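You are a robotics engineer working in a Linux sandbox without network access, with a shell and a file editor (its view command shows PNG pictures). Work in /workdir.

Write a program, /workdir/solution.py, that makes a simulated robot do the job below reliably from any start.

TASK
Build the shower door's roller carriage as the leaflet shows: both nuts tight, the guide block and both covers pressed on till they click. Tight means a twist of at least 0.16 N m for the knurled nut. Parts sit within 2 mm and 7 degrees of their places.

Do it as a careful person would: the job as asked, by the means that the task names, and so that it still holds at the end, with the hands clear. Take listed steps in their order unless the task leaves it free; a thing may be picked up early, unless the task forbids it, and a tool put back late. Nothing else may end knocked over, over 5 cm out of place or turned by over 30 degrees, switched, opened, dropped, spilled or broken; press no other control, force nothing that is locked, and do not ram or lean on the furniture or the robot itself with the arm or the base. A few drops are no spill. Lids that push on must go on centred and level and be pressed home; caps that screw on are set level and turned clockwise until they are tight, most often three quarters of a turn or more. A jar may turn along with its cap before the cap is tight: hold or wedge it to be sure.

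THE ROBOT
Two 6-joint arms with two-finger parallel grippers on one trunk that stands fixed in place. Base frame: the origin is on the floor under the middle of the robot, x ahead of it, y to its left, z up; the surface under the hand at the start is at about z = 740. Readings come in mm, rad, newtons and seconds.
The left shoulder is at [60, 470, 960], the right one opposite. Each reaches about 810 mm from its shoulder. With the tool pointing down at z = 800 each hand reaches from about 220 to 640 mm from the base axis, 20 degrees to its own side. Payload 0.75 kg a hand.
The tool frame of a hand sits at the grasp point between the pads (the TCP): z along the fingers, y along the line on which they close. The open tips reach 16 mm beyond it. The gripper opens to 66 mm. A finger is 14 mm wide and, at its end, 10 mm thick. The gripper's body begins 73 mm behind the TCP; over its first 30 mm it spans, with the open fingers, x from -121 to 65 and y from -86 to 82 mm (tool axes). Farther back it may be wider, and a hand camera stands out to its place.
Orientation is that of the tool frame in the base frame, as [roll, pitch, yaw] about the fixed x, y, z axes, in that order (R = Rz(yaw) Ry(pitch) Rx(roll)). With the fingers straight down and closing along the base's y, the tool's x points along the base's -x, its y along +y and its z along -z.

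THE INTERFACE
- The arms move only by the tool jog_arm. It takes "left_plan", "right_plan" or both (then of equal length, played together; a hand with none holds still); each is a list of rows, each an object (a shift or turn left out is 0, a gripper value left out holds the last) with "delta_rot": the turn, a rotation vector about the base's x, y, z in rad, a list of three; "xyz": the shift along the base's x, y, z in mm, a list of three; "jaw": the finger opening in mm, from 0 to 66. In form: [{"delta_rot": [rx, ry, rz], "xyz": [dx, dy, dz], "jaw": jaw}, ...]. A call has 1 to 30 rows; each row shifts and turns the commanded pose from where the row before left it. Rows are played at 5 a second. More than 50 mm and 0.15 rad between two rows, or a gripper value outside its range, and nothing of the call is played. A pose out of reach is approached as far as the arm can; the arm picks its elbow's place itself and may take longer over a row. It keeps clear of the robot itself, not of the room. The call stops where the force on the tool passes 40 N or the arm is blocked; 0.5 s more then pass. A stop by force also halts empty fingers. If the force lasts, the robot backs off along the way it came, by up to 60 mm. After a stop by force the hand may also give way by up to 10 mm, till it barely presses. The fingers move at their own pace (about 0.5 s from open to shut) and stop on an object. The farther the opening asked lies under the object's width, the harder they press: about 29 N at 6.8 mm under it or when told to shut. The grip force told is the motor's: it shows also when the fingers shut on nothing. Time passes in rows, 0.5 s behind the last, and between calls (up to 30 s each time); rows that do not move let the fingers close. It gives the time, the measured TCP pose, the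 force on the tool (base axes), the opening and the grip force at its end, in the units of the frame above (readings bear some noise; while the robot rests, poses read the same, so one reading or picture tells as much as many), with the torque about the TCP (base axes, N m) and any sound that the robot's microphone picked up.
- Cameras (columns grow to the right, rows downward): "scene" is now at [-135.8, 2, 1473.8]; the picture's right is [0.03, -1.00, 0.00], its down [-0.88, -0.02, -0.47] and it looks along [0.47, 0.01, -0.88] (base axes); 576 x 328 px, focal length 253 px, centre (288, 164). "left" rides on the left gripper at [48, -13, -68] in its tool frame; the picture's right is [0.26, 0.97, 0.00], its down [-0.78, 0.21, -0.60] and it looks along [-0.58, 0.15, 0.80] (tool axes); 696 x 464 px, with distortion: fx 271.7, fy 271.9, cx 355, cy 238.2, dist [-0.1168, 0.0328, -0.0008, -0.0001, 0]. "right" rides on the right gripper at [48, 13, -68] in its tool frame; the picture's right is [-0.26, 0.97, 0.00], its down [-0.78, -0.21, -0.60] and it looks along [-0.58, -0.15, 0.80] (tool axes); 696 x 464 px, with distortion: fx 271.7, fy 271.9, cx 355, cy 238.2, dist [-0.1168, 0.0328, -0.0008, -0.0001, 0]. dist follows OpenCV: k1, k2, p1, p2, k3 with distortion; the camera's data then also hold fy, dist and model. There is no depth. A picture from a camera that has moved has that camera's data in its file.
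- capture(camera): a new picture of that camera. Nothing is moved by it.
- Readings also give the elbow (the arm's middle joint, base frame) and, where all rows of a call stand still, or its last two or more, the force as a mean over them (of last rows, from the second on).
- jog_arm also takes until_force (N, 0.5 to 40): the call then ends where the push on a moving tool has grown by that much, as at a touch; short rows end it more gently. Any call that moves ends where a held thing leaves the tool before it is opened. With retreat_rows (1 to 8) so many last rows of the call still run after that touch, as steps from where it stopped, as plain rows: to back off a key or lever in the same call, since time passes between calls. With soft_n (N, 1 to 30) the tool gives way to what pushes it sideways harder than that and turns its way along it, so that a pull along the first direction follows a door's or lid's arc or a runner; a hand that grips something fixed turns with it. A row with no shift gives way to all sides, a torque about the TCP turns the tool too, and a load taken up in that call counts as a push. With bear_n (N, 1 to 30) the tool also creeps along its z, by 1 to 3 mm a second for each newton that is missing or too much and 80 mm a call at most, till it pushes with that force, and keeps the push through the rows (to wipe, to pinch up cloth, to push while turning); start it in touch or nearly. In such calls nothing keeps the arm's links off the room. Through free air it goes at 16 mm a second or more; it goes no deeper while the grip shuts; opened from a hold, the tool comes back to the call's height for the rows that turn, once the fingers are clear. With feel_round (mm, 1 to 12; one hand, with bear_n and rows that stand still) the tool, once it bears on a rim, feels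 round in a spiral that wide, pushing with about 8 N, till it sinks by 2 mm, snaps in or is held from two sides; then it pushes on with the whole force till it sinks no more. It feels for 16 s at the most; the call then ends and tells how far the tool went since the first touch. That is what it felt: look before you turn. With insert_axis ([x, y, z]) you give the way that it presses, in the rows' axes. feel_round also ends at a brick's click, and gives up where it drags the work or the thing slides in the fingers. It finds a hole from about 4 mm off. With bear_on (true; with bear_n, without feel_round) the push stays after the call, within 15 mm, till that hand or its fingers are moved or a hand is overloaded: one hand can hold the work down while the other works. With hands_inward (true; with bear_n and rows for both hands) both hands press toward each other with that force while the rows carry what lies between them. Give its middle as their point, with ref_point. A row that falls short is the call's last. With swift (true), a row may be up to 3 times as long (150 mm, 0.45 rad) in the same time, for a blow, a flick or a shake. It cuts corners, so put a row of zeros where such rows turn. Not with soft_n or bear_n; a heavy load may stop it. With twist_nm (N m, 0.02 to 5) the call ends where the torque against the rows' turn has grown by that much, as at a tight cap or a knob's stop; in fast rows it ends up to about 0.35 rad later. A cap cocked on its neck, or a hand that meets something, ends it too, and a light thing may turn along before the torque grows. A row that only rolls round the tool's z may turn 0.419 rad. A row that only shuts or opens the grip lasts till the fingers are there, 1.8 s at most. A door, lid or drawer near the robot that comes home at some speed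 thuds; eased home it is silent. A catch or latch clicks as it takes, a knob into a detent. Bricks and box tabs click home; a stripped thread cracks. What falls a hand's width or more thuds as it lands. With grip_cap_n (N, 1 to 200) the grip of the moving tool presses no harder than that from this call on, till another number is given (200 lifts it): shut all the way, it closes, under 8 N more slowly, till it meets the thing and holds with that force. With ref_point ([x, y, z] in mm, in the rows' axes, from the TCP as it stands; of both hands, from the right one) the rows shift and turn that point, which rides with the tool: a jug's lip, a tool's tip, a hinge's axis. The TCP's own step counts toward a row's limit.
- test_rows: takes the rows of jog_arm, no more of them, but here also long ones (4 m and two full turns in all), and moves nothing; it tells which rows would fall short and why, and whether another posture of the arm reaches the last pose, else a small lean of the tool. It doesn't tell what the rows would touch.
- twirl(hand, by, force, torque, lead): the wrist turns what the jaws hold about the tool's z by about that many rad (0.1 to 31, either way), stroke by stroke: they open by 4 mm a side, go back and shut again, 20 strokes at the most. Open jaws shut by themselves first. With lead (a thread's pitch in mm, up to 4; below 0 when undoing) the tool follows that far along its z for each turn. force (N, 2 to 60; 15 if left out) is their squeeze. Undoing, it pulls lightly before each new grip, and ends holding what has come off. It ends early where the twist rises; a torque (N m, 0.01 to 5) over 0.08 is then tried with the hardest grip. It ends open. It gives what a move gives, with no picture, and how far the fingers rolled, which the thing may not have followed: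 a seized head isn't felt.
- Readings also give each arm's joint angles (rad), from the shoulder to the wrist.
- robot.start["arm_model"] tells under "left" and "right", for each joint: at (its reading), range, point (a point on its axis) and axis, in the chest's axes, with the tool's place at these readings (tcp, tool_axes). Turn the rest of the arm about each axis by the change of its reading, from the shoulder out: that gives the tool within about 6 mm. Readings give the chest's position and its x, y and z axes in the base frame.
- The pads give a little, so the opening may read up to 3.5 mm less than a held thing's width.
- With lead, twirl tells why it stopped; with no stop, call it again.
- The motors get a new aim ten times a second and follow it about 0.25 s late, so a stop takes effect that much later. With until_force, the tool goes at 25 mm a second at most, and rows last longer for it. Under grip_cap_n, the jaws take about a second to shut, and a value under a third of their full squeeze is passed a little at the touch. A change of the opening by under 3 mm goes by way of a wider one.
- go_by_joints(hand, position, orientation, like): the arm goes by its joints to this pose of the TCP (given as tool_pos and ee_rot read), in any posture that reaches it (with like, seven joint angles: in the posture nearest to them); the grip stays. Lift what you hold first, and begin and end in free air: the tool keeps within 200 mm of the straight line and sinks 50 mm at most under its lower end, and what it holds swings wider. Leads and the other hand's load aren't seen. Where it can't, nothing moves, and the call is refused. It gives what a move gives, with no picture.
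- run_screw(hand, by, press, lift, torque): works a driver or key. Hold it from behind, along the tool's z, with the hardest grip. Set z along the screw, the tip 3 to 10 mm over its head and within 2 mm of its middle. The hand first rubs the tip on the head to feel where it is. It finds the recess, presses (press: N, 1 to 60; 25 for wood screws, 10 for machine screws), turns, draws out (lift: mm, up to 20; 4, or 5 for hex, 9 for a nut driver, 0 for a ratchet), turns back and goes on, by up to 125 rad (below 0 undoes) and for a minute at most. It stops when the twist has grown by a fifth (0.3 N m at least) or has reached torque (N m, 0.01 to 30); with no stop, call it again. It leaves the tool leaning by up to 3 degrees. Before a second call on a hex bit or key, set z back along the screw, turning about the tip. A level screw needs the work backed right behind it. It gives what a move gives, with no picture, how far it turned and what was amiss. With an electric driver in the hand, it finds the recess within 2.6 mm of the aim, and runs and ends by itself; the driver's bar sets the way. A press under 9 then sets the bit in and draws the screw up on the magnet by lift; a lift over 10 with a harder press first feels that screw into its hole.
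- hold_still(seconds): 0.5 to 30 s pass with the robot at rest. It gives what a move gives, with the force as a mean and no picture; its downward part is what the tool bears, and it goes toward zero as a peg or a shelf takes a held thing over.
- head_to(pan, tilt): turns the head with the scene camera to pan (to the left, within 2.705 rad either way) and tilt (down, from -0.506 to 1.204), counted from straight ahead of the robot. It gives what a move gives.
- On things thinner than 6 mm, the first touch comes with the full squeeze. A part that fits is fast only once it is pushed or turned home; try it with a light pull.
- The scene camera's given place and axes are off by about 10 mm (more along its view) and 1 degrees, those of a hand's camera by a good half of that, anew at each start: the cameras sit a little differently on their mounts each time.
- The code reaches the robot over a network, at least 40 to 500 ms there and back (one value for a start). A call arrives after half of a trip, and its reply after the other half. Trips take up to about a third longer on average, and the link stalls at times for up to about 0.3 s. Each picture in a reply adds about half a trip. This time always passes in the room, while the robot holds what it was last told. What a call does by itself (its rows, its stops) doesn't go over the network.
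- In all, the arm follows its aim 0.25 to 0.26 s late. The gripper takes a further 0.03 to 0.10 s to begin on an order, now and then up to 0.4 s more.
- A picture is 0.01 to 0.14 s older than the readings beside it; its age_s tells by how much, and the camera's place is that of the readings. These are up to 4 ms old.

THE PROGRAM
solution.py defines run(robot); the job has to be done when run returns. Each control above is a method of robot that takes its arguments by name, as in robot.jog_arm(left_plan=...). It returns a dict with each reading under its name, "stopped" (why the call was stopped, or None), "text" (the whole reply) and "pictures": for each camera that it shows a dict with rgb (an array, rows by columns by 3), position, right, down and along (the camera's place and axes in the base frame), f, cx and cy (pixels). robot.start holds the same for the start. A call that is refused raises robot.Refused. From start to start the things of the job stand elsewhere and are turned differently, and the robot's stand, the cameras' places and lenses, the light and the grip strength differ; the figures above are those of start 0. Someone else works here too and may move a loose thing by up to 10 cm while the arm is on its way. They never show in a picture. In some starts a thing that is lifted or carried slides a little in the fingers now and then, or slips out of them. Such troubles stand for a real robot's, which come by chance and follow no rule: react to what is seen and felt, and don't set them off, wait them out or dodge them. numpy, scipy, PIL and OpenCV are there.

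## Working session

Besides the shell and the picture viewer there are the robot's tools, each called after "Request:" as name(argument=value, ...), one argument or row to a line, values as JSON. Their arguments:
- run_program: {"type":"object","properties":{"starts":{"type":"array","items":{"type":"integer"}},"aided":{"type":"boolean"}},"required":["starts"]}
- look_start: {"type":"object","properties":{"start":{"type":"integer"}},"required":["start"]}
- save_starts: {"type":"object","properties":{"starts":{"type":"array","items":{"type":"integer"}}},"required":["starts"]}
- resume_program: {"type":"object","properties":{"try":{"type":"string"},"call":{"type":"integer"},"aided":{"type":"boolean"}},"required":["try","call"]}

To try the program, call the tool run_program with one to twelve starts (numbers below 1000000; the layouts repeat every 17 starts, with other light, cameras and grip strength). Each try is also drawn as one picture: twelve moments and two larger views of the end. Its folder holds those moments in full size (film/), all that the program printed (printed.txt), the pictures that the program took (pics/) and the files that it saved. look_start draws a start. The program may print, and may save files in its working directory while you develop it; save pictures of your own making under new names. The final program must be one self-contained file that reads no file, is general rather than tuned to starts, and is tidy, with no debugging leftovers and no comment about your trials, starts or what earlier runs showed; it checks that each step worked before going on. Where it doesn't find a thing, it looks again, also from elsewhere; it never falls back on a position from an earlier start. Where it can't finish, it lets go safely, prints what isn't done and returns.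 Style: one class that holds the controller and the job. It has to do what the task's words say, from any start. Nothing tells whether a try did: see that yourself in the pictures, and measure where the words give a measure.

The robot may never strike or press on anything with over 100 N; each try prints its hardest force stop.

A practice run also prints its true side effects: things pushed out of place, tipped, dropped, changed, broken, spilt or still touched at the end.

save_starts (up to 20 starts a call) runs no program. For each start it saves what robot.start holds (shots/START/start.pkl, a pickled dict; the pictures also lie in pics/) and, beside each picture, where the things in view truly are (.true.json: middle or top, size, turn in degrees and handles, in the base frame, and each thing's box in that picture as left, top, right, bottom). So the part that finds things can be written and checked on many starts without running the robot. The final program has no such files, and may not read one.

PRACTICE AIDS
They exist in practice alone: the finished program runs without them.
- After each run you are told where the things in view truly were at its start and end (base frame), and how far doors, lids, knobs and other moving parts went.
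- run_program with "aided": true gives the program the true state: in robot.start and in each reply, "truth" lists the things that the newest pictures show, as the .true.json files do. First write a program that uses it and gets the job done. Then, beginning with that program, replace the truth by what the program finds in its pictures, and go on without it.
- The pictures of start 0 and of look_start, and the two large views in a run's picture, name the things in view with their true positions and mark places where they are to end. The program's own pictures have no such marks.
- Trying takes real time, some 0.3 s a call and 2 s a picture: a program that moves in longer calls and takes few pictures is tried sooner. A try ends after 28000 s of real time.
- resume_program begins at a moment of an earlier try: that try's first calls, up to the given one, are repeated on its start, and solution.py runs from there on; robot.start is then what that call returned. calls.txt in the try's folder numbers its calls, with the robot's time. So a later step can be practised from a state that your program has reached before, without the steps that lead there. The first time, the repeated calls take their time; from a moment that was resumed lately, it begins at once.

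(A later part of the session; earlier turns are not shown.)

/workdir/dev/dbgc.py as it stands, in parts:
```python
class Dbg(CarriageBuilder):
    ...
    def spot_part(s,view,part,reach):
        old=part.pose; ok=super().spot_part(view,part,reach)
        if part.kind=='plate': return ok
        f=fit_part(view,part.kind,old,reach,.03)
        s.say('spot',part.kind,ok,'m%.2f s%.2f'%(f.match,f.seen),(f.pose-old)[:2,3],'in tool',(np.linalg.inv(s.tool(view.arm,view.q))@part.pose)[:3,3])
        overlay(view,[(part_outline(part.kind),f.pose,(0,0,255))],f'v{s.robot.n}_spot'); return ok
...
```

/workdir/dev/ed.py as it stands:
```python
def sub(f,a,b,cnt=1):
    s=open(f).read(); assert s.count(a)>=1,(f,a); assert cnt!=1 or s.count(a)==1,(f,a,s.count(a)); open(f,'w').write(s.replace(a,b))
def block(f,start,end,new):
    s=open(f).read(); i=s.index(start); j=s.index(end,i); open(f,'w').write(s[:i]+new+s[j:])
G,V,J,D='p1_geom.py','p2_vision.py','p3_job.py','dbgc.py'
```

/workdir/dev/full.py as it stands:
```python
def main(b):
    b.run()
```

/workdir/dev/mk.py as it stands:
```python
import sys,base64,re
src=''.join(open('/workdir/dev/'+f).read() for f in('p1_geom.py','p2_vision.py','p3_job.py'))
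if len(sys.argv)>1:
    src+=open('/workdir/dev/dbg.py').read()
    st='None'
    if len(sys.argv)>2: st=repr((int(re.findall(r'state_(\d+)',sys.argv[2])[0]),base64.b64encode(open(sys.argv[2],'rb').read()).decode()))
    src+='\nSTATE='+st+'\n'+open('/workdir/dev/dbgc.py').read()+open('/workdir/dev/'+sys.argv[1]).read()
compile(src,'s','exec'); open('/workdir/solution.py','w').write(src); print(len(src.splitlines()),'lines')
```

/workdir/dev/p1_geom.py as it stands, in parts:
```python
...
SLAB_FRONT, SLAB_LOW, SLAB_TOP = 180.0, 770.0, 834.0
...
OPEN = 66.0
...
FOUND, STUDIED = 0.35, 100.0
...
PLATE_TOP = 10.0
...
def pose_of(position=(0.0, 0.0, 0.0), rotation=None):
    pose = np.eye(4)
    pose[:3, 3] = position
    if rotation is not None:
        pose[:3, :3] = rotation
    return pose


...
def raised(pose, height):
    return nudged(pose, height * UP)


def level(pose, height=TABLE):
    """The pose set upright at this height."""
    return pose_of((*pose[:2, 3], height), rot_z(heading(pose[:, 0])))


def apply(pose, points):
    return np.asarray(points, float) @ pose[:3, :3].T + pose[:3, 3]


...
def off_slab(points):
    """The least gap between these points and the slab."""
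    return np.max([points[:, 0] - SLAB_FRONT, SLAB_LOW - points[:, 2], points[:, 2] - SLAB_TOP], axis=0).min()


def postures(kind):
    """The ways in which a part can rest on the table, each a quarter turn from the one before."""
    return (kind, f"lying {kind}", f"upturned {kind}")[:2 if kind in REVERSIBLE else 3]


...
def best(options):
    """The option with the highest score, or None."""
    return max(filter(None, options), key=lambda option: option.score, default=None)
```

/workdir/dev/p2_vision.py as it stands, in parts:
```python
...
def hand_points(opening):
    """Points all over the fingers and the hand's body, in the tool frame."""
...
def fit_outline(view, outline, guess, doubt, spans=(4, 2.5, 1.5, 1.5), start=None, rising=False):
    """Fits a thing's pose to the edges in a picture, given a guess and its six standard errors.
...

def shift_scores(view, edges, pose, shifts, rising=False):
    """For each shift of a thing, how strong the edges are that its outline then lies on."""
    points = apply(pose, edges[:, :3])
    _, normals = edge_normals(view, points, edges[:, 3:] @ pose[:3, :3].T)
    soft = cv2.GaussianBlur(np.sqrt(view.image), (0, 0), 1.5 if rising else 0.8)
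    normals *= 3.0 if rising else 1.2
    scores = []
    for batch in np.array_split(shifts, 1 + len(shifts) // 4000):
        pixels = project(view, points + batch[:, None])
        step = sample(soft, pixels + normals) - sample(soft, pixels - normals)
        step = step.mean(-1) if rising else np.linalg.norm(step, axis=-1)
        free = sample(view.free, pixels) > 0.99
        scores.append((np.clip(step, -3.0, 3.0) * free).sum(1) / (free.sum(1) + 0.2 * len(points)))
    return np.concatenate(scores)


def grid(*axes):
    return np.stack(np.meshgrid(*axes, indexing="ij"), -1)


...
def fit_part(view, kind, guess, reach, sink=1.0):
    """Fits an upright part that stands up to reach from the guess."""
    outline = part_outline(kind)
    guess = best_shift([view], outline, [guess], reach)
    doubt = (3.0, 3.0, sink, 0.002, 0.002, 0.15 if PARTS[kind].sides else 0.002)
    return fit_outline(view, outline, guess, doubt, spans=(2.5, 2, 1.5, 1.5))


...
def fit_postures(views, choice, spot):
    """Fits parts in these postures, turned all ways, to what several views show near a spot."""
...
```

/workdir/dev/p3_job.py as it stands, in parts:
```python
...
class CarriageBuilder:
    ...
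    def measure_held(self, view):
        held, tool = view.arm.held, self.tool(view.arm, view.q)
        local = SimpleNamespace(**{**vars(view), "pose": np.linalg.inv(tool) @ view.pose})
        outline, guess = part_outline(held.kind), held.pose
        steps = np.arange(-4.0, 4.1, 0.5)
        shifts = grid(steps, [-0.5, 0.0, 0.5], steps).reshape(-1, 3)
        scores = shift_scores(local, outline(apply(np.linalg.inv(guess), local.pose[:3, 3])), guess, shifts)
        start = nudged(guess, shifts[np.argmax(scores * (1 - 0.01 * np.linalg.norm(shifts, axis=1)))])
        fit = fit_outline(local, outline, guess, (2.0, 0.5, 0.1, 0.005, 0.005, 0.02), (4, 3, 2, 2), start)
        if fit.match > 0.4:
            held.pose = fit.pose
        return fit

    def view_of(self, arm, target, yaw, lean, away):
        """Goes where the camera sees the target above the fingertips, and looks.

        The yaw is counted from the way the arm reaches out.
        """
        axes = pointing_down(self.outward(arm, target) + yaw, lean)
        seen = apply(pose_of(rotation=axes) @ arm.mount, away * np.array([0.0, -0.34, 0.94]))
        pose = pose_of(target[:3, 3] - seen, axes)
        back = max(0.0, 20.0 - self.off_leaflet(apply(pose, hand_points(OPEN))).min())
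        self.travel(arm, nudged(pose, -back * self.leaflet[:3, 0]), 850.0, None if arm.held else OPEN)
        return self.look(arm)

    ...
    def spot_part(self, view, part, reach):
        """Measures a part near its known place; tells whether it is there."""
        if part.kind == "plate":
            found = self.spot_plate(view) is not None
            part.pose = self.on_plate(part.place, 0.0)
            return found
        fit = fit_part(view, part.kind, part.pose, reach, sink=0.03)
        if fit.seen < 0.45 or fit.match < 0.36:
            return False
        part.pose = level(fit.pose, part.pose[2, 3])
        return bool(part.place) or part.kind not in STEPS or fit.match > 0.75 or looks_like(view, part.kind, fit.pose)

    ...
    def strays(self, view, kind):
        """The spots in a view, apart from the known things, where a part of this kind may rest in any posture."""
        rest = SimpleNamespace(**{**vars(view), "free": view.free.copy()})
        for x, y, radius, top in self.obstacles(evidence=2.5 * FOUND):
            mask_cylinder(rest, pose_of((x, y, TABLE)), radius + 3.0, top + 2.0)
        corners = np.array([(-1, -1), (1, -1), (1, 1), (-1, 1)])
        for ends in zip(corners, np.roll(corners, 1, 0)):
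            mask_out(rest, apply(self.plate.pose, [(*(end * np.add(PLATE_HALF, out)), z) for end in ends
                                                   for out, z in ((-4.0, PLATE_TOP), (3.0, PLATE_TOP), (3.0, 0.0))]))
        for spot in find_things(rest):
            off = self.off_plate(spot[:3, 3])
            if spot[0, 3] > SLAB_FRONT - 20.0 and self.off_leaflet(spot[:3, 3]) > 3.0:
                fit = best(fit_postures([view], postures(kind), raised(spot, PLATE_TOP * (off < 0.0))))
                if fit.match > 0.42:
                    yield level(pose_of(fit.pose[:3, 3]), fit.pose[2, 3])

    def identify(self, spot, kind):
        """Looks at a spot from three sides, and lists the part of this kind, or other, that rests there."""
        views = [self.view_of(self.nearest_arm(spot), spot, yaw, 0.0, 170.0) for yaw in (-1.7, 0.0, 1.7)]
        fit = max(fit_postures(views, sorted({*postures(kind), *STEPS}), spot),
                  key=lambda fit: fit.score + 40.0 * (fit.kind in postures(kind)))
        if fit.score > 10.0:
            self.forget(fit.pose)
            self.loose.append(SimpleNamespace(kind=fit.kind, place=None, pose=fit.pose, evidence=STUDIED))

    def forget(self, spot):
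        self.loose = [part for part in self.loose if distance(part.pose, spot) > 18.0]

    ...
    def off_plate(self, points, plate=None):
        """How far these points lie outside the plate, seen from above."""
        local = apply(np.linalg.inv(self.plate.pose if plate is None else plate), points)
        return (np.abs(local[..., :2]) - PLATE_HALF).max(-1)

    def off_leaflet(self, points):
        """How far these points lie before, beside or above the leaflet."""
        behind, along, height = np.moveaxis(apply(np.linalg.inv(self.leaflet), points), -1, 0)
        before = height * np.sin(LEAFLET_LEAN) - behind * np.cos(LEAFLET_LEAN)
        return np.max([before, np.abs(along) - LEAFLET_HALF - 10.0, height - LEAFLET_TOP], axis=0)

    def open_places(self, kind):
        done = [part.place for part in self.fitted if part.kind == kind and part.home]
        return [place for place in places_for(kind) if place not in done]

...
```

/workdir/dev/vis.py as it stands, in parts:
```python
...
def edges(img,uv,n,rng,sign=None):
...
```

```bash
cd /workdir/dev; export OMP_NUM_THREADS=1; python3 - <<'E'
from ed import *
sub(V,'''def shift_scores(view''','''def unless_outdone(fit, freer):
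    """A fit made on a firm assumption, unless one made without it lies clearly better on the edges."""
    return freer if freer.match > fit.match + 0.15 else fit


def shift_scores(view''')
sub(J,'''        fit = fit_part(view, part.kind, part.pose, reach, sink=0.03)
        if fit.seen < 0.45 or fit.match < 0.36:
            return False
        part.pose = level(fit.pose, part.pose[2, 3])
''','''        fit = unless_outdone(*(fit_part(view, part.kind, part.pose, reach, sink) for sink in (0.03, 1.0)))
        if fit.seen < 0.45 or fit.match < 0.36:
            return False
        part.pose = level(fit.pose, fit.pose[2, 3])
''')
sub(J,'''        steps = np.arange(-4.0, 4.1, 0.5)
        shifts = grid(steps, [-0.5, 0.0, 0.5], steps).reshape(-1, 3)''','''        shifts = grid(np.arange(-4.0, 4.1, 0.5), [-0.5, 0.0, 0.5], np.arange(-3.0, 6.1, 0.5)).reshape(-1, 3)''')
sub(J,'''        fit = fit_outline(local, outline, guess, (2.0, 0.5, 0.1, 0.005, 0.005, 0.02), (4, 3, 2, 2), start)
''','''        doubts = [(2.0, 0.5, slide, 0.005, 0.005, 0.02) for slide in (0.1, 2.0)]
        fit = unless_outdone(*(fit_outline(local, outline, guess, doubt, (4, 3, 2, 2), start) for doubt in doubts))
''')
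sub(J,'''        seen = apply(pose_of(rotation=axes) @ arm.mount, away * np.array([0.0, -0.34, 0.94]))
        pose = pose_of(target[:3, 3] - seen, axes)
''','''        for more in np.arange(0.0, 90.0, 10.0):
            seen = apply(pose_of(rotation=axes) @ arm.mount, (away + more) * np.array([0.0, -0.34, 0.94]))
            pose = pose_of(target[:3, 3] - seen, axes)
            if off_slab(apply(pose, hand_points(OPEN))) > 20.0:
                break
''')
sub(J,'''            off = self.off_plate(spot[:3, 3])
            if spot[0, 3] > SLAB_FRONT - 20.0 and self.off_leaflet(spot[:3, 3]) > 3.0:
                fit = best(fit_postures([view], postures(kind), raised(spot, PLATE_TOP * (off < 0.0))))
                if fit.match > 0.42:
                    yield level(pose_of(fit.pose[:3, 3]), fit.pose[2, 3])
''','''            if self.in_the_open(spot, -12.0):
                spot = raised(spot, PLATE_TOP * (self.off_plate(spot[:3, 3]) < 0.0))
                fit = best(fit_postures([view], postures(kind), spot))
                if fit.match > 0.42 and self.in_the_open(fit.pose, 0.0):
                    yield pose_of(fit.pose[:3, 3])
''')
sub(J,'''    def open_places(self, kind):''','''    def in_the_open(self, spot, margin):
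        """Whether a part can stand at this spot, between the slab and the leaflet."""
        return min(spot[0, 3] - SLAB_FRONT + 5.0, self.off_leaflet(spot[:3, 3]) - 10.0) > margin

    def open_places(self, kind):''')
sub(J,'''        if fit.score > 10.0:
            self.forget(fit.pose)
            self.loose.append(SimpleNamespace(kind=fit.kind, place=None, pose=fit.pose, evidence=STUDIED))
''','''        if fit.score > 10.0:
            self.forget(fit.pose)
            self.loose.append(SimpleNamespace(kind=fit.kind, place=None, pose=fit.pose, evidence=STUDIED))
        elif fit.match < 0.2:
            self.forget(spot)
''')
sub(D,"f=fit_part(view,part.kind,old,reach,.03)","f=unless_outdone(*(fit_part(view,part.kind,old,reach,k) for k in(.03,1)))")
sub(D,"(f.pose-old)[:2,3],'in tool'","(f.pose-old)[:3,3],'in tool'")
E
python3 mk.py full.py
```

```text
2046 lines
```

Request:
run_program(
  starts=[100,101,102,103,104,105,106,107,108,109,110,111],
  aided=true,
)

```text
start 100: the program ran to its end; ended at 1122 s after 571 calls; force stops 0; side effects: none; picture: runs/027_start100/film.png
truly, at the start (base frame, mm): carriage plate middle [402.0, 48.0, 768.0], turned -97.0 degrees; spacer ring middle [457.0, 343.0, 745.0], turned -46.0 degrees; ball bearing middle [382.0, 415.0, 747.0], turned -167.0 degrees; grooved wheel middle [496.0, -49.0, 749.0], turned -10.0 degrees; spacer ring middle [347.0, -120.0, 745.0], turned 60.0 degrees; ball bearing middle [289.0, 88.0, 747.0], turned 35.0 degrees; grooved wheel middle [482.0, -152.0, 749.0], turned -165.0 degrees; knurled nut middle [446.0, -279.0, 747.0], turned 85.0 degrees; axle cover middle [505.0, 54.0, 750.0], turned -33.0 degrees; knurled nut middle [534.0, 123.0, 747.0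], turned 14.0 degrees; axle cover middle [567.0, 32.0, 750.0], turned 166.0 degrees; guide block middle [277.0, -57.0, 753.0], turned 114.0 degrees
truly, at the end (base frame, mm): carriage plate middle [391.0, 41.0, 768.0], turned -101.0 degrees; grooved wheel middle [402.0, 92.0, 768.0], turned 97.0 degrees; grooved wheel middle [382.0, -10.0, 768.0], turned -63.0 degrees; axle cover middle [402.0, 92.0, 789.0], turned 22.0 degrees; axle cover middle [382.0, -10.0, 789.0], turned -102.0 degrees; guide block middle [375.0, 45.0, 763.0], turned 169.0 degrees
[53] survey t 96.4 plate [407.38  41.33] -97.6 votes 9.88 leaflet [676. -12.] 7 [('bearing', 392, 409, 0.7), ('bearing', 294, 82, 1.2), ('ring', 465, 
The carriage is built.
calls 571 cpu 126

start 101: the program ran to its end; ended at 1027 s after 525 calls; force stops 0; side effects: none; picture: runs/027_start101/film.png
truly, at the start (base frame, mm): carriage plate middle [343.0, 42.0, 768.0], turned 100.0 degrees; ball bearing middle [441.0, 204.0, 747.0], turned -10.0 degrees; grooved wheel middle [491.0, 36.0, 749.0], turned 171.0 degrees; spacer ring middle [341.0, -225.0, 745.0], turned 56.0 degrees; ball bearing middle [398.0, -189.0, 747.0], turned -164.0 degrees; grooved wheel middle [357.0, -107.0, 749.0], turned -69.0 degrees; knurled nut middle [285.0, -179.0, 747.0], turned 146.0 degrees; axle cover middle [245.0, 77.0, 750.0], turned 40.0 degrees; knurled nut middle [556.0, 232.0, 747.0], turned 168.0 degrees; axle cover middle [464.0, -44.0, 750.0], turned 94.0 degrees; guide block middle [510.0, -100.0, 753.0], turned -161.0 degrees; leaflet middle [707.0, -61.0, 873.0], turned -76.0 degrees
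truly, at the end (base frame, mm): carriage plate middle [343.0, 42.0, 768.0], turned 99.0 degrees; grooved wheel middle [334.0, 93.0, 768.0], turned 146.0 degrees; grooved wheel middle [351.0, -10.0, 768.0], turned -34.0 degrees; axle cover middle [334.0, 93.0, 789.0], turned -174.0 degrees; axle cover middle [350.0, -9.0, 789.0], turned 90.0 degrees; guide block middle [359.0, 45.0, 763.0], turned 99.0 degrees
[53] survey t 94.9 plate [349.21  38.13] 99.6 votes 8.89 leaflet [ 616. -100.] 14 [('ring', 245, 178, 0.9), ('nut', 564, 226, 1.5), ('cover', 251, 74,
The carriage is built.
calls 525 cpu 117

start 102: the program ran to its end; ended at 1259 s after 602 calls; force stops 0; side effects: none; picture: runs/027_start102/film.png
truly, at the start (base frame, mm): carriage plate middle [364.0, -115.0, 768.0], turned 159.0 degrees; spacer ring middle [535.0, -78.0, 745.0], turned 0.0 degrees; ball bearing middle [339.0, 60.0, 747.0], turned 34.0 degrees; grooved wheel middle [456.0, 8.0, 749.0], turned 159.0 degrees; spacer ring middle [489.0, -223.0, 745.0], turned 118.0 degrees; ball bearing middle [504.0, -126.0, 747.0], turned -66.0 degrees; grooved wheel middle [379.0, -244.0, 749.0], turned 125.0 degrees; knurled nut middle [473.0, 81.0, 747.0], turned -146.0 degrees; axle cover middle [463.0, 230.0, 750.0], turned -49.0 degrees; knurled nut middle [449.0, -333.0, 747.0], turned -120.0 degrees; axle cover middle [476.0, 139.0, 750.0], turned 166.0 degrees; guide block middle [359.0, -394.0, 753.0], turned -46.0 degrees
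truly, at the end (base frame, mm): carriage plate middle [360.0, -117.0, 768.0], turned 158.0 degrees; grooved wheel middle [408.0, -138.0, 768.0], turned -148.0 degrees; grooved wheel middle [312.0, -98.0, 768.0], turned 113.0 degrees; knurled nut middle [408.0, -137.0, 781.0], turned -129.0 degrees; axle cover middle [408.0, -137.0, 789.0], turned -91.0 degrees; axle cover middle [312.0, -98.0, 789.0], turned 133.0 degrees; guide block middle [366.0, -102.0, 763.0], turned -22.0 degrees
[53] survey t 101.2 plate [ 358.73 -117.48] 158.9 votes 8.96 leaflet [664.   4.] 10 [('bearing', 335, 58, 1.2), ('cover', 472, 135, 1.6), ('nut', 468,
[140] STOPPED stopped in row 9 (right hand): the held thing left the tool; the commanded pose is now the measured one
[141] LOST bearing at [ 446.53 -110.85  819.74] w 18.9
The carriage is built.
calls 602 cpu 160

start 103: the program ran to its end; ended at 1143 s after 517 calls; force stops 0; side effects: none; picture: runs/027_start103/film.png
truly, at the start (base frame, mm): carriage plate middle [346.0, 72.0, 768.0], turned -92.0 degrees; spacer ring middle [368.0, 197.0, 745.0], turned -56.0 degrees; ball bearing middle [330.0, 288.0, 747.0], turned -4.0 degrees; grooved wheel middle [423.0, 309.0, 749.0], turned 89.0 degrees; spacer ring middle [452.0, -120.0, 745.0], turned -106.0 degrees; ball bearing middle [279.0, -164.0, 747.0], turned -153.0 degrees; grooved wheel middle [449.0, -24.0, 749.0], turned 105.0 degrees; knurled nut middle [341.0, -85.0, 747.0], turned 151.0 degrees; axle cover middle [267.0, 123.0, 750.0], turned 144.0 degrees; knurled nut middle [424.0, 165.0, 747.0], turned -2.0 degrees; axle cover middle [484.0, 162.0, 750.0], turned 137.0 degrees; guide block middle [339.0, -249.0, 753.0], turned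 -110.0 degrees; leaflet middle [697.0, 54.0, 873.0], turned -96.0 degrees
truly, at the end (base frame, mm): carriage plate middle [338.0, 73.0, 768.0], turned -90.0 degrees; grooved wheel middle [338.0, 125.0, 768.0], turned -26.0 degrees; grooved wheel middle [338.0, 21.0, 768.0], turned 55.0 degrees; axle cover middle [338.0, 21.0, 789.0], turned 145.0 degrees; axle cover middle [339.0, 125.0, 789.0], turned -162.0 degrees; guide block middle [322.0, 74.0, 763.0], turned -90.0 degrees
[53] survey t 105.9 plate [351.6   68.36] -91.8 votes 9.90 leaflet [616.  60.] -5 [('wheel', 429, 305, 1.4), ('bearing', 336, 284, 1.7), ('cover', 272
The carriage is built.
calls 517 cpu 126

start 104: the program ran to its end; ended at 1269 s after 568 calls; force stops 0; side effects: none; picture: runs/027_start104/film.png
truly, at the start (base frame, mm): carriage plate middle [396.0, -48.0, 768.0], turned 8.0 degrees; spacer ring middle [237.0, 5.0, 745.0], turned -22.0 degrees; ball bearing middle [550.0, 113.0, 747.0], turned 35.0 degrees; grooved wheel middle [427.0, 218.0, 749.0], turned 180.0 degrees; spacer ring middle [398.0, -334.0, 745.0], turned 157.0 degrees; ball bearing middle [348.0, 30.0, 747.0], turned 104.0 degrees; grooved wheel middle [431.0, -204.0, 749.0], turned -96.0 degrees; knurled nut middle [547.0, -64.0, 747.0], turned -157.0 degrees; axle cover middle [452.0, -135.0, 750.0], turned -70.0 degrees; knurled nut middle [417.0, 109.0, 747.0], turned 65.0 degrees; axle cover middle [559.0, -215.0, 750.0], turned 79.0 degrees; guide block middle [245.0, -209.0, 753.0], turned 134.0 degrees; leaflet middle [722.0, -27.0, 873.0], turned -87.0 degrees
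truly, at the end (base frame, mm): carriage plate middle [394.0, -56.0, 768.0], turned 7.0 degrees; grooved wheel middle [446.0, -49.0, 768.0], turned -109.0 degrees; ball bearing middle [342.0, -61.0, 767.0], turned 173.0 degrees; grooved wheel middle [343.0, -61.0, 768.0], turned -3.0 degrees; axle cover middle [342.0, -61.0, 789.0], turned -40.0 degrees; knurled nut middle [342.0, -61.0, 781.0], turned -7.0 degrees; axle cover middle [445.0, -49.0, 789.0], turned 144.0 degrees; guide block middle [396.0, -72.0, 763.0], turned 97.0 degrees
[53] survey t 104.3 plate [402.16 -52.5 ] 7.7 votes 9.75 leaflet [636. -32.] 2 [('bearing', 355, 25, 1.2), ('wheel', 435, 212, 1.3), ('nut', 425, 103,
[264] LOST nut at [306.28  19.8  764.95] w 16.8
[265] STOPPED stopped in row 1 (right hand): the held thing left the tool; the commanded pose is now the measured one
The carriage is built.
calls 568 cpu 152

start 105: the program ran to its end; ended at 1047 s after 541 calls; force stops 0; side effects: none; picture: runs/027_start105/film.png
truly, at the start (base frame, mm): carriage plate middle [289.0, 36.0, 768.0], turned 87.0 degrees; spacer ring middle [326.0, -105.0, 745.0], turned 110.0 degrees; ball bearing middle [398.0, 236.0, 747.0], turned -157.0 degrees; grooved wheel middle [486.0, 34.0, 749.0], turned -107.0 degrees; spacer ring middle [246.0, -219.0, 745.0], turned -92.0 degrees; ball bearing middle [504.0, -216.0, 747.0], turned -32.0 degrees; grooved wheel middle [480.0, -304.0, 749.0], turned 86.0 degrees; knurled nut middle [383.0, -99.0, 747.0], turned 11.0 degrees; axle cover middle [388.0, 162.0, 750.0], turned 167.0 degrees; knurled nut middle [341.0, 249.0, 747.0], turned -79.0 degrees; axle cover middle [400.0, -177.0, 750.0], turned -103.0 degrees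; guide block middle [501.0, -65.0, 753.0], turned -43.0 degrees; leaflet middle [675.0, -136.0, 873.0], turned -95.0 degrees
truly, at the end (base frame, mm): carriage plate middle [289.0, 35.0, 768.0], turned 88.0 degrees; grooved wheel middle [290.0, 86.0, 768.0], turned -102.0 degrees; grooved wheel middle [286.0, -18.0, 768.0], turned 104.0 degrees; knurled nut middle [286.0, -17.0, 781.0], turned -2.0 degrees; axle cover middle [289.0, 87.0, 789.0], turned -178.0 degrees; axle cover middle [286.0, -17.0, 789.0], turned -111.0 degrees; guide block middle [305.0, 34.0, 763.0], turned 89.0 degrees
[53] survey t 93.9 plate [294.95  35.2 ] 87.5 votes 8.71 leaflet [ 584. -132.] -5 [('wheel', 490, 31, 0.7), ('nut', 347, 248, 1.0), ('cover', 394, 160
The carriage is built.
calls 541 cpu 123

start 106: the program ran to its end; ended at 1077 s after 539 calls; force stops 0; side effects: none; picture: runs/027_start106/film.png
truly, at the start (base frame, mm): carriage plate middle [288.0, 65.0, 768.0], turned -87.0 degrees; spacer ring middle [478.0, 14.0, 745.0], turned -8.0 degrees; ball bearing middle [335.0, 254.0, 747.0], turned 145.0 degrees; grooved wheel middle [392.0, 36.0, 749.0], turned -62.0 degrees; spacer ring middle [430.0, -142.0, 745.0], turned 13.0 degrees; ball bearing middle [490.0, 114.0, 747.0], turned 92.0 degrees; grooved wheel middle [501.0, -112.0, 749.0], turned -5.0 degrees; knurled nut middle [215.0, 0.0, 747.0], turned -70.0 degrees; axle cover middle [430.0, 137.0, 750.0], turned -78.0 degrees; knurled nut middle [298.0, 189.0, 747.0], turned 15.0 degrees; axle cover middle [274.0, -225.0, 750.0], turned 45.0 degrees; guide block middle [223.0, -50.0, 753.0], turned -103.0 degrees
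truly, at the end (base frame, mm): carriage plate middle [283.0, 62.0, 768.0], turned -88.0 degrees; grooved wheel middle [283.0, 113.0, 768.0], turned -7.0 degrees; grooved wheel middle [285.0, 9.0, 768.0], turned -162.0 degrees; knurled nut middle [285.0, 10.0, 781.0], turned 5.0 degrees; axle cover middle [282.0, 114.0, 789.0], turned -95.0 degrees; axle cover middle [285.0, 10.0, 789.0], turned 73.0 degrees; guide block middle [267.0, 61.0, 763.0], turned 92.0 degrees
[53] survey t 97.5 plate [284.33  64.45] -87.6 votes 9.76 leaflet [584.  20.] -2 [('nut', 294, 188, 0.9), ('cover', 427, 135, 1.5), ('bearing', 486, 1
The carriage is built.
calls 539 cpu 124

start 107: the program ran to its end; ended at 1233 s after 628 calls; force stops 0; side effects: none; picture: runs/027_start107/film.png
truly, at the start (base frame, mm): carriage plate middle [462.0, 74.0, 768.0], turned -86.0 degrees; spacer ring middle [473.0, 356.0, 745.0], turned 9.0 degrees; ball bearing middle [365.0, 189.0, 747.0], turned 88.0 degrees; grooved wheel middle [601.0, 191.0, 749.0], turned -62.0 degrees; spacer ring middle [572.0, 100.0, 745.0], turned -95.0 degrees; ball bearing middle [433.0, -74.0, 747.0], turned -105.0 degrees; grooved wheel middle [540.0, -207.0, 749.0], turned 93.0 degrees; knurled nut middle [502.0, -267.0, 747.0], turned -179.0 degrees; axle cover middle [429.0, 284.0, 750.0], turned -143.0 degrees; knurled nut middle [359.0, 128.0, 747.0], turned -149.0 degrees; axle cover middle [543.0, -59.0, 750.0], turned 2.0 degrees; guide block middle [638.0, -134.0, 753.0], turned -173.0 degrees
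truly, at the end (base frame, mm): carriage plate middle [428.0, 112.0, 768.0], turned -91.0 degrees; grooved wheel middle [429.0, 163.0, 768.0], turned -3.0 degrees; grooved wheel middle [428.0, 60.0, 768.0], turned 65.0 degrees; axle cover middle [428.0, 60.0, 789.0], turned -148.0 degrees; axle cover middle [429.0, 164.0, 789.0], turned 109.0 degrees; guide block middle [412.0, 112.0, 763.0], turned -91.0 degrees
[53] survey t 96.6 plate [467.68  74.24] -86.4 votes 8.40 leaflet [704. -48.] 0 [('cover', 435, 284, 1.1), ('ring', 479, 356, 1.4), ('cover', 251, 361
The carriage is built.
calls 628 cpu 140

start 108: the program ran to its end; ended at 1370 s after 592 calls; force stops 0; side effects: none; picture: runs/027_start108/film.png
truly, at the start (base frame, mm): carriage plate middle [321.0, 155.0, 768.0], turned 107.0 degrees; spacer ring middle [497.0, 187.0, 745.0], turned 116.0 degrees; ball bearing middle [376.0, 286.0, 747.0], turned 96.0 degrees; grooved wheel middle [325.0, 393.0, 749.0], turned -158.0 degrees; spacer ring middle [369.0, -33.0, 745.0], turned 97.0 degrees; ball bearing middle [442.0, 240.0, 747.0], turned -30.0 degrees; grooved wheel middle [255.0, -78.0, 749.0], turned 170.0 degrees; knurled nut middle [500.0, -225.0, 747.0], turned 85.0 degrees; axle cover middle [564.0, 267.0, 750.0], turned -10.0 degrees; knurled nut middle [465.0, -67.0, 747.0], turned -82.0 degrees; axle cover middle [524.0, -2.0, 750.0], turned -123.0 degrees; guide block middle [322.0, -89.0, 753.0], turned 17.0 degrees
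truly, at the end (base frame, mm): carriage plate middle [308.0, 173.0, 768.0], turned 101.0 degrees; grooved wheel middle [298.0, 224.0, 768.0], turned -176.0 degrees; grooved wheel middle [318.0, 122.0, 768.0], turned 99.0 degrees; axle cover middle [297.0, 224.0, 789.0], turned -19.0 degrees; axle cover middle [318.0, 122.0, 789.0], turned -134.0 degrees; guide block middle [324.0, 176.0, 763.0], turned -78.0 degrees
[53] survey t 117.7 plate [317.65 156.95] 107.4 votes 8.49 leaflet [592. -44.] 7 [('wheel', 319, 394, 1.7), ('cover', 560, 271, 1.4), ('bearing', 372,
The carriage is built.
calls 592 cpu 125

start 109: the program ran to its end; ended at 1478 s after 672 calls; force stops 0; side effects: none; picture: runs/027_start109/film.png
truly, at the start (base frame, mm): carriage plate middle [458.0, 111.0, 768.0], turned 170.0 degrees; spacer ring middle [342.0, 200.0, 745.0], turned -174.0 degrees; ball bearing middle [439.0, 34.0, 747.0], turned 64.0 degrees; grooved wheel middle [419.0, 202.0, 749.0], turned -99.0 degrees; spacer ring middle [377.0, -237.0, 745.0], turned -41.0 degrees; ball bearing middle [380.0, -370.0, 747.0], turned 177.0 degrees; grooved wheel middle [261.0, -251.0, 749.0], turned 180.0 degrees; knurled nut middle [384.0, -320.0, 747.0], turned 113.0 degrees; axle cover middle [344.0, -84.0, 750.0], turned -178.0 degrees; knurled nut middle [535.0, -25.0, 747.0], turned -1.0 degrees; axle cover middle [271.0, 41.0, 750.0], turned 71.0 degrees; guide block middle [412.0, -175.0, 753.0], turned -94.0 degrees; leaflet middle [724.0, 19.0, 873.0], turned -91.0 degrees
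truly, at the end (base frame, mm): carriage plate middle [451.0, 105.0, 768.0], turned 160.0 degrees; grooved wheel middle [402.0, 122.0, 768.0], turned 147.0 degrees; grooved wheel middle [499.0, 87.0, 768.0], turned -71.0 degrees; axle cover middle [499.0, 87.0, 789.0], turned 124.0 degrees; axle cover middle [401.0, 122.0, 789.0], turned 60.0 degrees; guide block middle [456.0, 120.0, 763.0], turned 160.0 degrees
[53] survey t 109.6 plate [456.01 108.69] 170.1 votes 8.35 leaflet [632.  16.] -2 [('wheel', 417, 200, 1.4), ('ring', 340, 198, 0.9), ('bearing', 437,
[556] STOPPED stopped in row 5 (left hand): the held thing left the tool; the commanded pose is now the measured one
[579] REWORK nut 34.27385780866771
The carriage is built.
calls 672 cpu 148

start 110: the program ran to its end; ended at 1359 s after 633 calls; force stops 0; side effects: none; picture: runs/027_start110/film.png
truly, at the start (base frame, mm): carriage plate middle [475.0, 91.0, 768.0], turned 177.0 degrees; spacer ring middle [592.0, 189.0, 745.0], turned 155.0 degrees; ball bearing middle [417.0, -68.0, 747.0], turned -8.0 degrees; grooved wheel middle [505.0, 192.0, 749.0], turned 109.0 degrees; spacer ring middle [420.0, -6.0, 745.0], turned 168.0 degrees; ball bearing middle [540.0, -273.0, 747.0], turned 120.0 degrees; grooved wheel middle [443.0, -186.0, 749.0], turned 110.0 degrees; knurled nut middle [481.0, -56.0, 747.0], turned 50.0 degrees; axle cover middle [646.0, 126.0, 750.0], turned 21.0 degrees; knurled nut middle [330.0, 8.0, 747.0], turned -66.0 degrees; axle cover middle [339.0, 199.0, 750.0], turned -95.0 degrees; guide block middle [570.0, -90.0, 753.0], turned -176.0 degrees
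truly, at the end (base frame, mm): carriage plate middle [446.0, 120.0, 768.0], turned 179.0 degrees; grooved wheel middle [394.0, 120.0, 768.0], turned 21.0 degrees; grooved wheel middle [498.0, 118.0, 768.0], turned -84.0 degrees; axle cover middle [498.0, 118.0, 789.0], turned -77.0 degrees; axle cover middle [394.0, 120.0, 789.0], turned -83.0 degrees; guide block middle [446.0, 136.0, 763.0], turned 179.0 degrees
[53] survey t 106.3 plate [477.96  87.23] 176.6 votes 10.50 leaflet [736. 120.] 0 [('ring', 595, 184, 1.5), ('wheel', 508, 187, 1.0), ('block', 571, -
The carriage is built.
calls 633 cpu 140

start 111: the program ran to its end; ended at 1232 s after 569 calls; force stops 0; side effects: none; picture: runs/027_start111/film.png
truly, at the start (base frame, mm): carriage plate middle [365.0, -19.0, 768.0], turned 10.0 degrees; spacer ring middle [566.0, 291.0, 745.0], turned 158.0 degrees; ball bearing middle [350.0, 184.0, 747.0], turned 145.0 degrees; grooved wheel middle [299.0, 102.0, 749.0], turned -64.0 degrees; spacer ring middle [557.0, 182.0, 745.0], turned 49.0 degrees; ball bearing middle [339.0, -263.0, 747.0], turned -93.0 degrees; grooved wheel middle [358.0, -135.0, 749.0], turned 159.0 degrees; knurled nut middle [554.0, -160.0, 747.0], turned -26.0 degrees; axle cover middle [495.0, 172.0, 750.0], turned 20.0 degrees; knurled nut middle [645.0, 195.0, 747.0], turned 102.0 degrees; axle cover middle [498.0, 8.0, 750.0], turned -164.0 degrees; guide block middle [506.0, -158.0, 753.0], turned -172.0 degrees
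truly, at the end (base frame, mm): carriage plate middle [358.0, -30.0, 768.0], turned -4.0 degrees; grooved wheel middle [307.0, -25.0, 768.0], turned -32.0 degrees; grooved wheel middle [411.0, -32.0, 768.0], turned -46.0 degrees; knurled nut middle [410.0, -33.0, 781.0], turned -111.0 degrees; axle cover middle [307.0, -25.0, 789.0], turned -39.0 degrees; axle cover middle [410.0, -33.0, 789.0], turned -144.0 degrees; guide block middle [357.0, -46.0, 763.0], turned -94.0 degrees
[53] survey t 107.9 plate [363.64 -22.76] 9.5 votes 9.35 leaflet [652. -56.] -2 [('wheel', 298, 98, 1.3), ('ring', 568, 284, 1.0), ('bearing', 349, 17
The carriage is built.
calls 569 cpu 117
```

```bash
cd /workdir/runs; grep -n -A22 "^\[13[0-9]\] checkpoint" 027_start102/detail.txt | cut -c1-260 | head -40; echo ======; grep -n -B6 -A16 "LOST nut" 027_start104/detail.txt | cut -c1-260; echo =====; grep -n -B22 -A28 "STOPPED" 027_start109/detail.txt | cut -c1-260
```

```text
55:[130] checkpoint ==== bearing t=268.5
56-[130] plan bearing right [ 499.03 -129.13] yaw 0.00 lean 0.00 gap 19.7 -> (52.0, 0.0) yaw -0.26 gap 14.0
57-[132] spot bearing True m0.75 s1.00 [ 0.36  0.58 -0.  ] in tool [-3.09 -0.57 50.26]
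58-[134] settle 1 [2.56 2.2  1.63] -> [0.35 0.71 2.05]
59-[136] spot bearing True m0.83 s1.00 [ 0.11  0.32 -0.01] in tool [ 4.99  0.42 21.62]
60-[137] settle 1 [1.69 0.82 2.15] -> [ 0.68 -0.27  2.12]
61-[138] shut True [ 3.69 -0.   22.11] tilt 0.1 w 28.8 g 24.8
62-[140] STOPPED stopped in row 9 (right hand): the held thing left the tool; the commanded pose is now the measured one
63-[141] LOST bearing at [ 446.53 -110.85  819.74] w 18.9
64-[144] checkpoint ==== bearing t=293.6
65-[151] IDENTIFY [335.2   58.37 740.  ] bearing m0.82 s170 | ring m0.54 s28 | nut m0.50 s22 | block m0.40 s0 [335.41  58.14] 0 truth [('ball bearing', [339.0, 60.0, 747.0], 0)]
66-[154] new parts [('bearing', array([ 520.64, -151.02]), 0.47)]
67-[160] IDENTIFY [ 520.64 -151.02  740.  ] bearing m0.83 s175 | nut m0.57 s37 | ring m0.55 s30 | block m0.43 s8 [ 520.09 -150.47] -0 truth [('ball bearing', [526.0, -148.0, 747.0], 0)]
68-[160] plan bearing right [ 520.09 -150.47] yaw 0.00 lean 0.00 gap 35.5 -> (52.0, 0.0) yaw -0.26 gap 14.0
69-[162] spot bearing True m0.73 s1.00 [0.41 0.07 0.  ] in tool [ 2.44 -0.56 53.86]
70-[165] spot bearing True m0.79 s1.00 [-0.06  0.15 -0.01] in tool [ 2.73  0.58 19.13]
71-[166] shut True [ 3.28  0.   18.67] tilt 0.3 w 29.0 g 25.0
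72-[169] held bearing m0.77 [ 3.22  0.16 18.76] [-0.05  0.16  0.08 -0.1   0.2   0.01] w 29.0
73-[169] plate ['m0.68 s0.82', 'm0.68 s0.82'] [ 0.41  0.07 -0.42 -0.08 -0.28 -0.08]
74-[171] held bearing m0.76 [ 3.22  0.15 18.79] [-0.   -0.01  0.03  0.01  0.07 -0.  ] w 29.0
75-[172]   peck off [-0.69 -1.35 -6.76] Fz 4.4 true [-1.45 -2.64] foot 49 tilt 1 plate [364.0, -116.0] 159.0
76-[172] enter bearing True 1
77-[173]   press 2.0 at [-0.75 -1.38 38.2 ] Fz 3.1 w 29.0 true [-1.45 -2.64] foot 38 tilt 1 plate [364.0, -116.0] 159.0
======
131-[248] shut True [ 3.42  0.   20.16] tilt 0.6 w 26.6 g 32.2
132-[256] checkpoint ==== nut t=582.8
133-[256] plan nut right [307.51  21.6 ] yaw 0.00 lean 0.00 gap 14.3 -> (-52.0, 0.0) yaw -0.26 gap 13.2
134-[259] spot nut True m0.91 s1.00 [ 0.    0.28 -0.  ] in tool [ 1.72  3.46 45.33]
135-[262] spot nut True m0.64 s1.00 [ 0.24 -0.01  0.  ] in tool [ 2.27  0.64 19.15]
136-[263] shut True [ 0.75 -0.   15.98] tilt 0.2 w 26.8 g 32.7
137:[264] LOST nut at [306.28  19.8  764.95] w 16.8
138-[265] STOPPED stopped in row 1 (right hand): the held thing left the tool; the commanded pose is now the measured one
139-[268] checkpoint ==== nut t=607.7
140-[274] IDENTIFY [553.15 -70.1  740.  ] nut m0.91 s115 | lying nut m0.38 s-4 | ring m0.37 s-6 | block m0.37 s-6 [552.79 -70.45] -0 truth [('knurled nut', [547.0, -64.0, 747.0], 0)]
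141-[277] new parts [('nut', array([300.65,  16.03]), 0.62), ('cover', array([ 438.8 , -121.82]), 0.12), ('ring', array([ 466.53, -163.51]), 0.09)]
142-[283] IDENTIFY [300.65  16.03 740.  ] nut m0.91 s114 | upturned nut m0.39 s-3 | block m0.37 s-6 | lying nut m0.37 s-10 [300.83  16.1 ] -0 truth [('knurled nut', [294.0, 20.0, 747.0], 0)]
143-[283] plan nut right [300.83  16.1 ] yaw 0.26 lean 0.00 gap 19.1 -> (-52.0, 0.0) yaw -0.26 gap 13.2
144-[286] spot nut True m0.88 s1.00 [-0.17  0.1  -0.  ] in tool [-3.18 -1.15 46.4 ]
145-[289] spot nut True m0.83 s1.00 [ 0.12 -0.11 -0.01] in tool [ 3.56  1.66 20.51]
146-[290] settle 1 [1.68 0.22 0.02] -> [-0.78 -0.46 -0.09]
147-[291] shut True [ 2.48 -0.   20.65] tilt 0.9 w 26.4 g 30.7
148-[294] held nut m0.92 [ 2.17  0.28 20.71] [-0.31  0.28  0.05  0.09  0.32  0.01] w 26.4
149-[294] plate ['m0.66 s0.60', 'm0.67 s0.60'] [-0.31  0.24  0.67 -0.16 -0.35 -0.11]
150-[296] held nut m0.88 [ 2.21  0.24 24.38] [ 0.04 -0.04  3.68  0.1   0.08 -0.  ] w 26.4
151-[299]   peck off [-0.95 -0.77 -7.26] Fz 2.9 true [-0.51  0.24] foot 49 tilt 0 plate [395.0, -50.0] 8.0
152-[299] enter nut True 3
153-[300]   press 2.0 at [-0.7  -0.69 41.74] Fz 13.2 w 26.4 true [-0.51  1.24] foot 42 tilt 0 plate [395.0, -51.0] 8.0
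=====
240-[490] stroke False foot 37.1 [0.08, 0.06] [-0.88  0.39 31.97] tilt 1.2 tips 37.6 true [ 0.14 -1.19] foot 37 tilt 0 plate [453.0, 118.0] 168.0
241-[494] plate ['m0.63 s0.58', 'm0.59 s0.58', 'm0.59 s0.58'] [-1.9   0.32 -0.28  0.27  0.3   0.24]
242-[496] settle 2 [ 2.83 -2.23  0.29] -> [ 0.43 -0.83  0.6 ]
243-[497] shut True [-0.59 -0.   20.94] tilt 1.5 w 27.3 g 23.4
244-[498]   press 1.5 at [-2.74  0.75 33.65] Fz 7.8 w 27.3 true [ 0.14 -1.19] foot 37 tilt 0 plate [453.0, 118.0] 168.0
245-[500] stroke False foot 36.1 [0.04, 0.07] [-3.17  0.17 31.35] tilt 1.4 tips 37.9 true [-0.86 -1.19] foot 36 tilt 0 plate [453.0, 118.0] 168.0
246-[504] plate ['m0.64 s0.57', 'm0.64 s0.57', 'm0.64 s0.57'] [ 0.02  0.71 -0.04 -0.2   0.44 -0.16]
247-[506] settle 2 [ 2.07 -1.63 -1.61] -> [-0.03 -0.04  0.29]
248-[507] shut True [ 0.47 -0.   21.89] tilt 1.7 w 26.7 g 22.9
249-[508]   press 1.5 at [-3.2   0.58 33.78] Fz 8.3 w 26.7 true [ 0.14 -1.19] foot 36 tilt 0 plate [452.0, 118.0] 168.0
250-[512] stroke False foot 35.1 [0.02, 0.08, 0.06, 0.07] [-3.45  0.78 32.07] tilt 1.7 tips 39.6 true [ 0.14 -1.19] foot 35 tilt 0 plate [452.0, 118.0] 168.0
251-[516] plate ['m0.62 s0.58', 'm0.62 s0.58', 'm0.62 s0.58'] [ 1.1  -0.71  1.15 -0.22 -0.37 -0.06]
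252-[518] settle 1 [-0.67  1.03 -2.26] -> [ 0.84 -0.28  0.14]
253-[519] shut True [-0.69 -0.   23.13] tilt 0.5 w 27.2 g 22.5
254-[520]   press 2.5 at [-2.33 -0.02 34.51] Fz 6.8 w 27.2 true [ 0.14 -1.19] foot 35 tilt 0 plate [452.0, 119.0] 168.0
255-[537]   tighten True [0.18, 0.33, 0.35, 0.24, 0.02, 0.18, 0.12] nut rel 6.0
256-[537] stroke True foot 34.5 [0.05, 0.07, 0.03, 0.03, 0.07, 0.05, 0.06, 0.06, 0.04, 0.24, 0.18, 0.33, 0.35, 0.24, 0.02, 0.18, 0.12] [-1.73  3.15 28.99] tilt 0.5 tips 37.7 true [ 0.14 -0.19] foot 34 tilt 0 plate [452.0, 118.0] 168.0
257-[541] plate ['m0.66 s0.52', 'm0.65 s0.52', 'm0.65 s0.52'] [-0.95 -2.93  0.64  0.07 -0.4   1.03]
258-[542] settle 1 [ 1.46  1.99 -2.83] -> [ 0.26  0.09 -0.31]
259-[543] shut True [-0.22 -0.   23.  ] tilt 0.4 w 26.7 g 23.8
260-[544]   press 2.5 at [-2.91  1.11 33.65] Fz 7.3 w 26.7 true [ 0.14 -1.19] foot 34 tilt 0 plate [452.0, 119.0] 168.0
261-[551]   tighten False [0.2, 0.16, 0.13, 0.11, 0.08, 0.12, 0.38] nut rel 6.0
262:[556] STOPPED stopped in row 5 (left hand): the held thing left the tool; the commanded pose is now the measured one
263-[560]   tighten False [0.31, 0.11, 0.14, -0.01, 0.06, 0.12, 0.13] nut rel 5.0
264-[560] stroke False foot 34.3 [0.24, 0.31, 0.11, 0.14, -0.01, 0.06, 0.12, 0.13] [ 7.8  10.66 28.73] tilt 0.3 tips 37.4 true [-0.86 -1.19] foot 34 tilt 0 plate [446.0, 118.0] 168.0
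265-[564] plate [None, None, None] None
266-[568] settle 4 [ 1.42  4.4  -1.45] -> [1.56 2.06 0.75]
267-[569] shut False [-0.6  -0.   24.42] tilt 2.9 w 17.2 g 0.0
268-[573] plate [None, None, None] None
269-[575] plate [None, None, None] None
270-[579] plate ['m0.55 s0.93', 'm0.55 s0.93', 'm0.55 s0.93'] [-0.34  0.24  0.61  0.64  0.15  0.15]
271-[579] INSPECT nut False -> False foot 34.3 there calls 7 true [-1.17 -1.07] foot 34 tilt 0 plate [452.0, 105.0] 161.0
272-[579] checkpoint ==== nut t=1284.7
273-[579] REWORK nut 34.27385780866771
274-[581] spot nut True m0.76 s1.00 [-0.23 -0.61  0.01] in tool [ 4.46 -0.06 50.87]
275-[584] spot nut True m0.76 s1.00 [-0.27  0.35  0.01] in tool [ 2.8  -0.59 20.87]
276-[585] shut True [ 2.41  0.   20.28] tilt 0.1 w 26.8 g 24.1
277-[589] plate ['m0.64 s0.62', 'm0.64 s0.62', 'm0.64 s0.62'] [-0.8   0.24  0.11 -0.13  0.24 -0.64]
278-[590] settle 1 [ 0.32  1.83 -3.07] -> [-0.17 -0.47 -1.85]
279-[591] shut True [-0.7  -0.   21.87] tilt 1.1 w 26.9 g 24.1
280-[592]   press 2.5 at [-1.42 -0.58 33.71] Fz 12.2 w 26.9 true [-0.86 -0.21] foot 34 tilt 0 plate [451.0, 105.0] 160.0
281-[600]   tighten True [0.33, 0.25, 0.11, 0.25, 0.38, 0.3, 0.2] nut rel 6.0
282-[600] stroke True foot 34.3 [0.38, 0.33, 0.25, 0.11, 0.25, 0.38, 0.3, 0.2] [ 0.46  1.5  32.11] tilt 1.2 tips 38.0 true [-0.86 -1.21] foot 34 tilt 0 plate [451.0, 105.0] 160.0
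283-[604] plate ['m0.57 s0.62', 'm0.56 s0.62', 'm0.56 s0.62'] [-1.19 -2.9   0.44 -0.2  -0.45 -0.08]
284-[606] settle 1 [ 0.74 -0.56  2.27] -> [ 0.64 -0.36  1.17]
285-[607] shut True [-0.83 -0.   24.2 ] tilt 0.3 w 26.9 g 23.6
286-[608]   press 2.5 at [-0.77 -1.46 35.06] Fz 11.2 w 26.9 true [ 0.14 -1.21] foot 34 tilt 0 plate [451.0, 105.0] 160.0
287-[615]   tighten True [0.03, 0.17, 0.26, 0.13, 0.13, 0.23, 0.19] nut rel 6.0
288-[619] plate ['m0.65 s0.87', 'm0.66 s0.87', 'm0.66 s0.87'] [-0.14  1.18  0.37  1.22 -0.56  0.46]
289-[619] INSPECT nut True -> True foot 34.0 there calls 1 true [-0.86 -1.21] foot 34 tilt 0 plate [451.0, 105.0] 160.0
290-[619] checkpoint ==== cover t=1358.5
```

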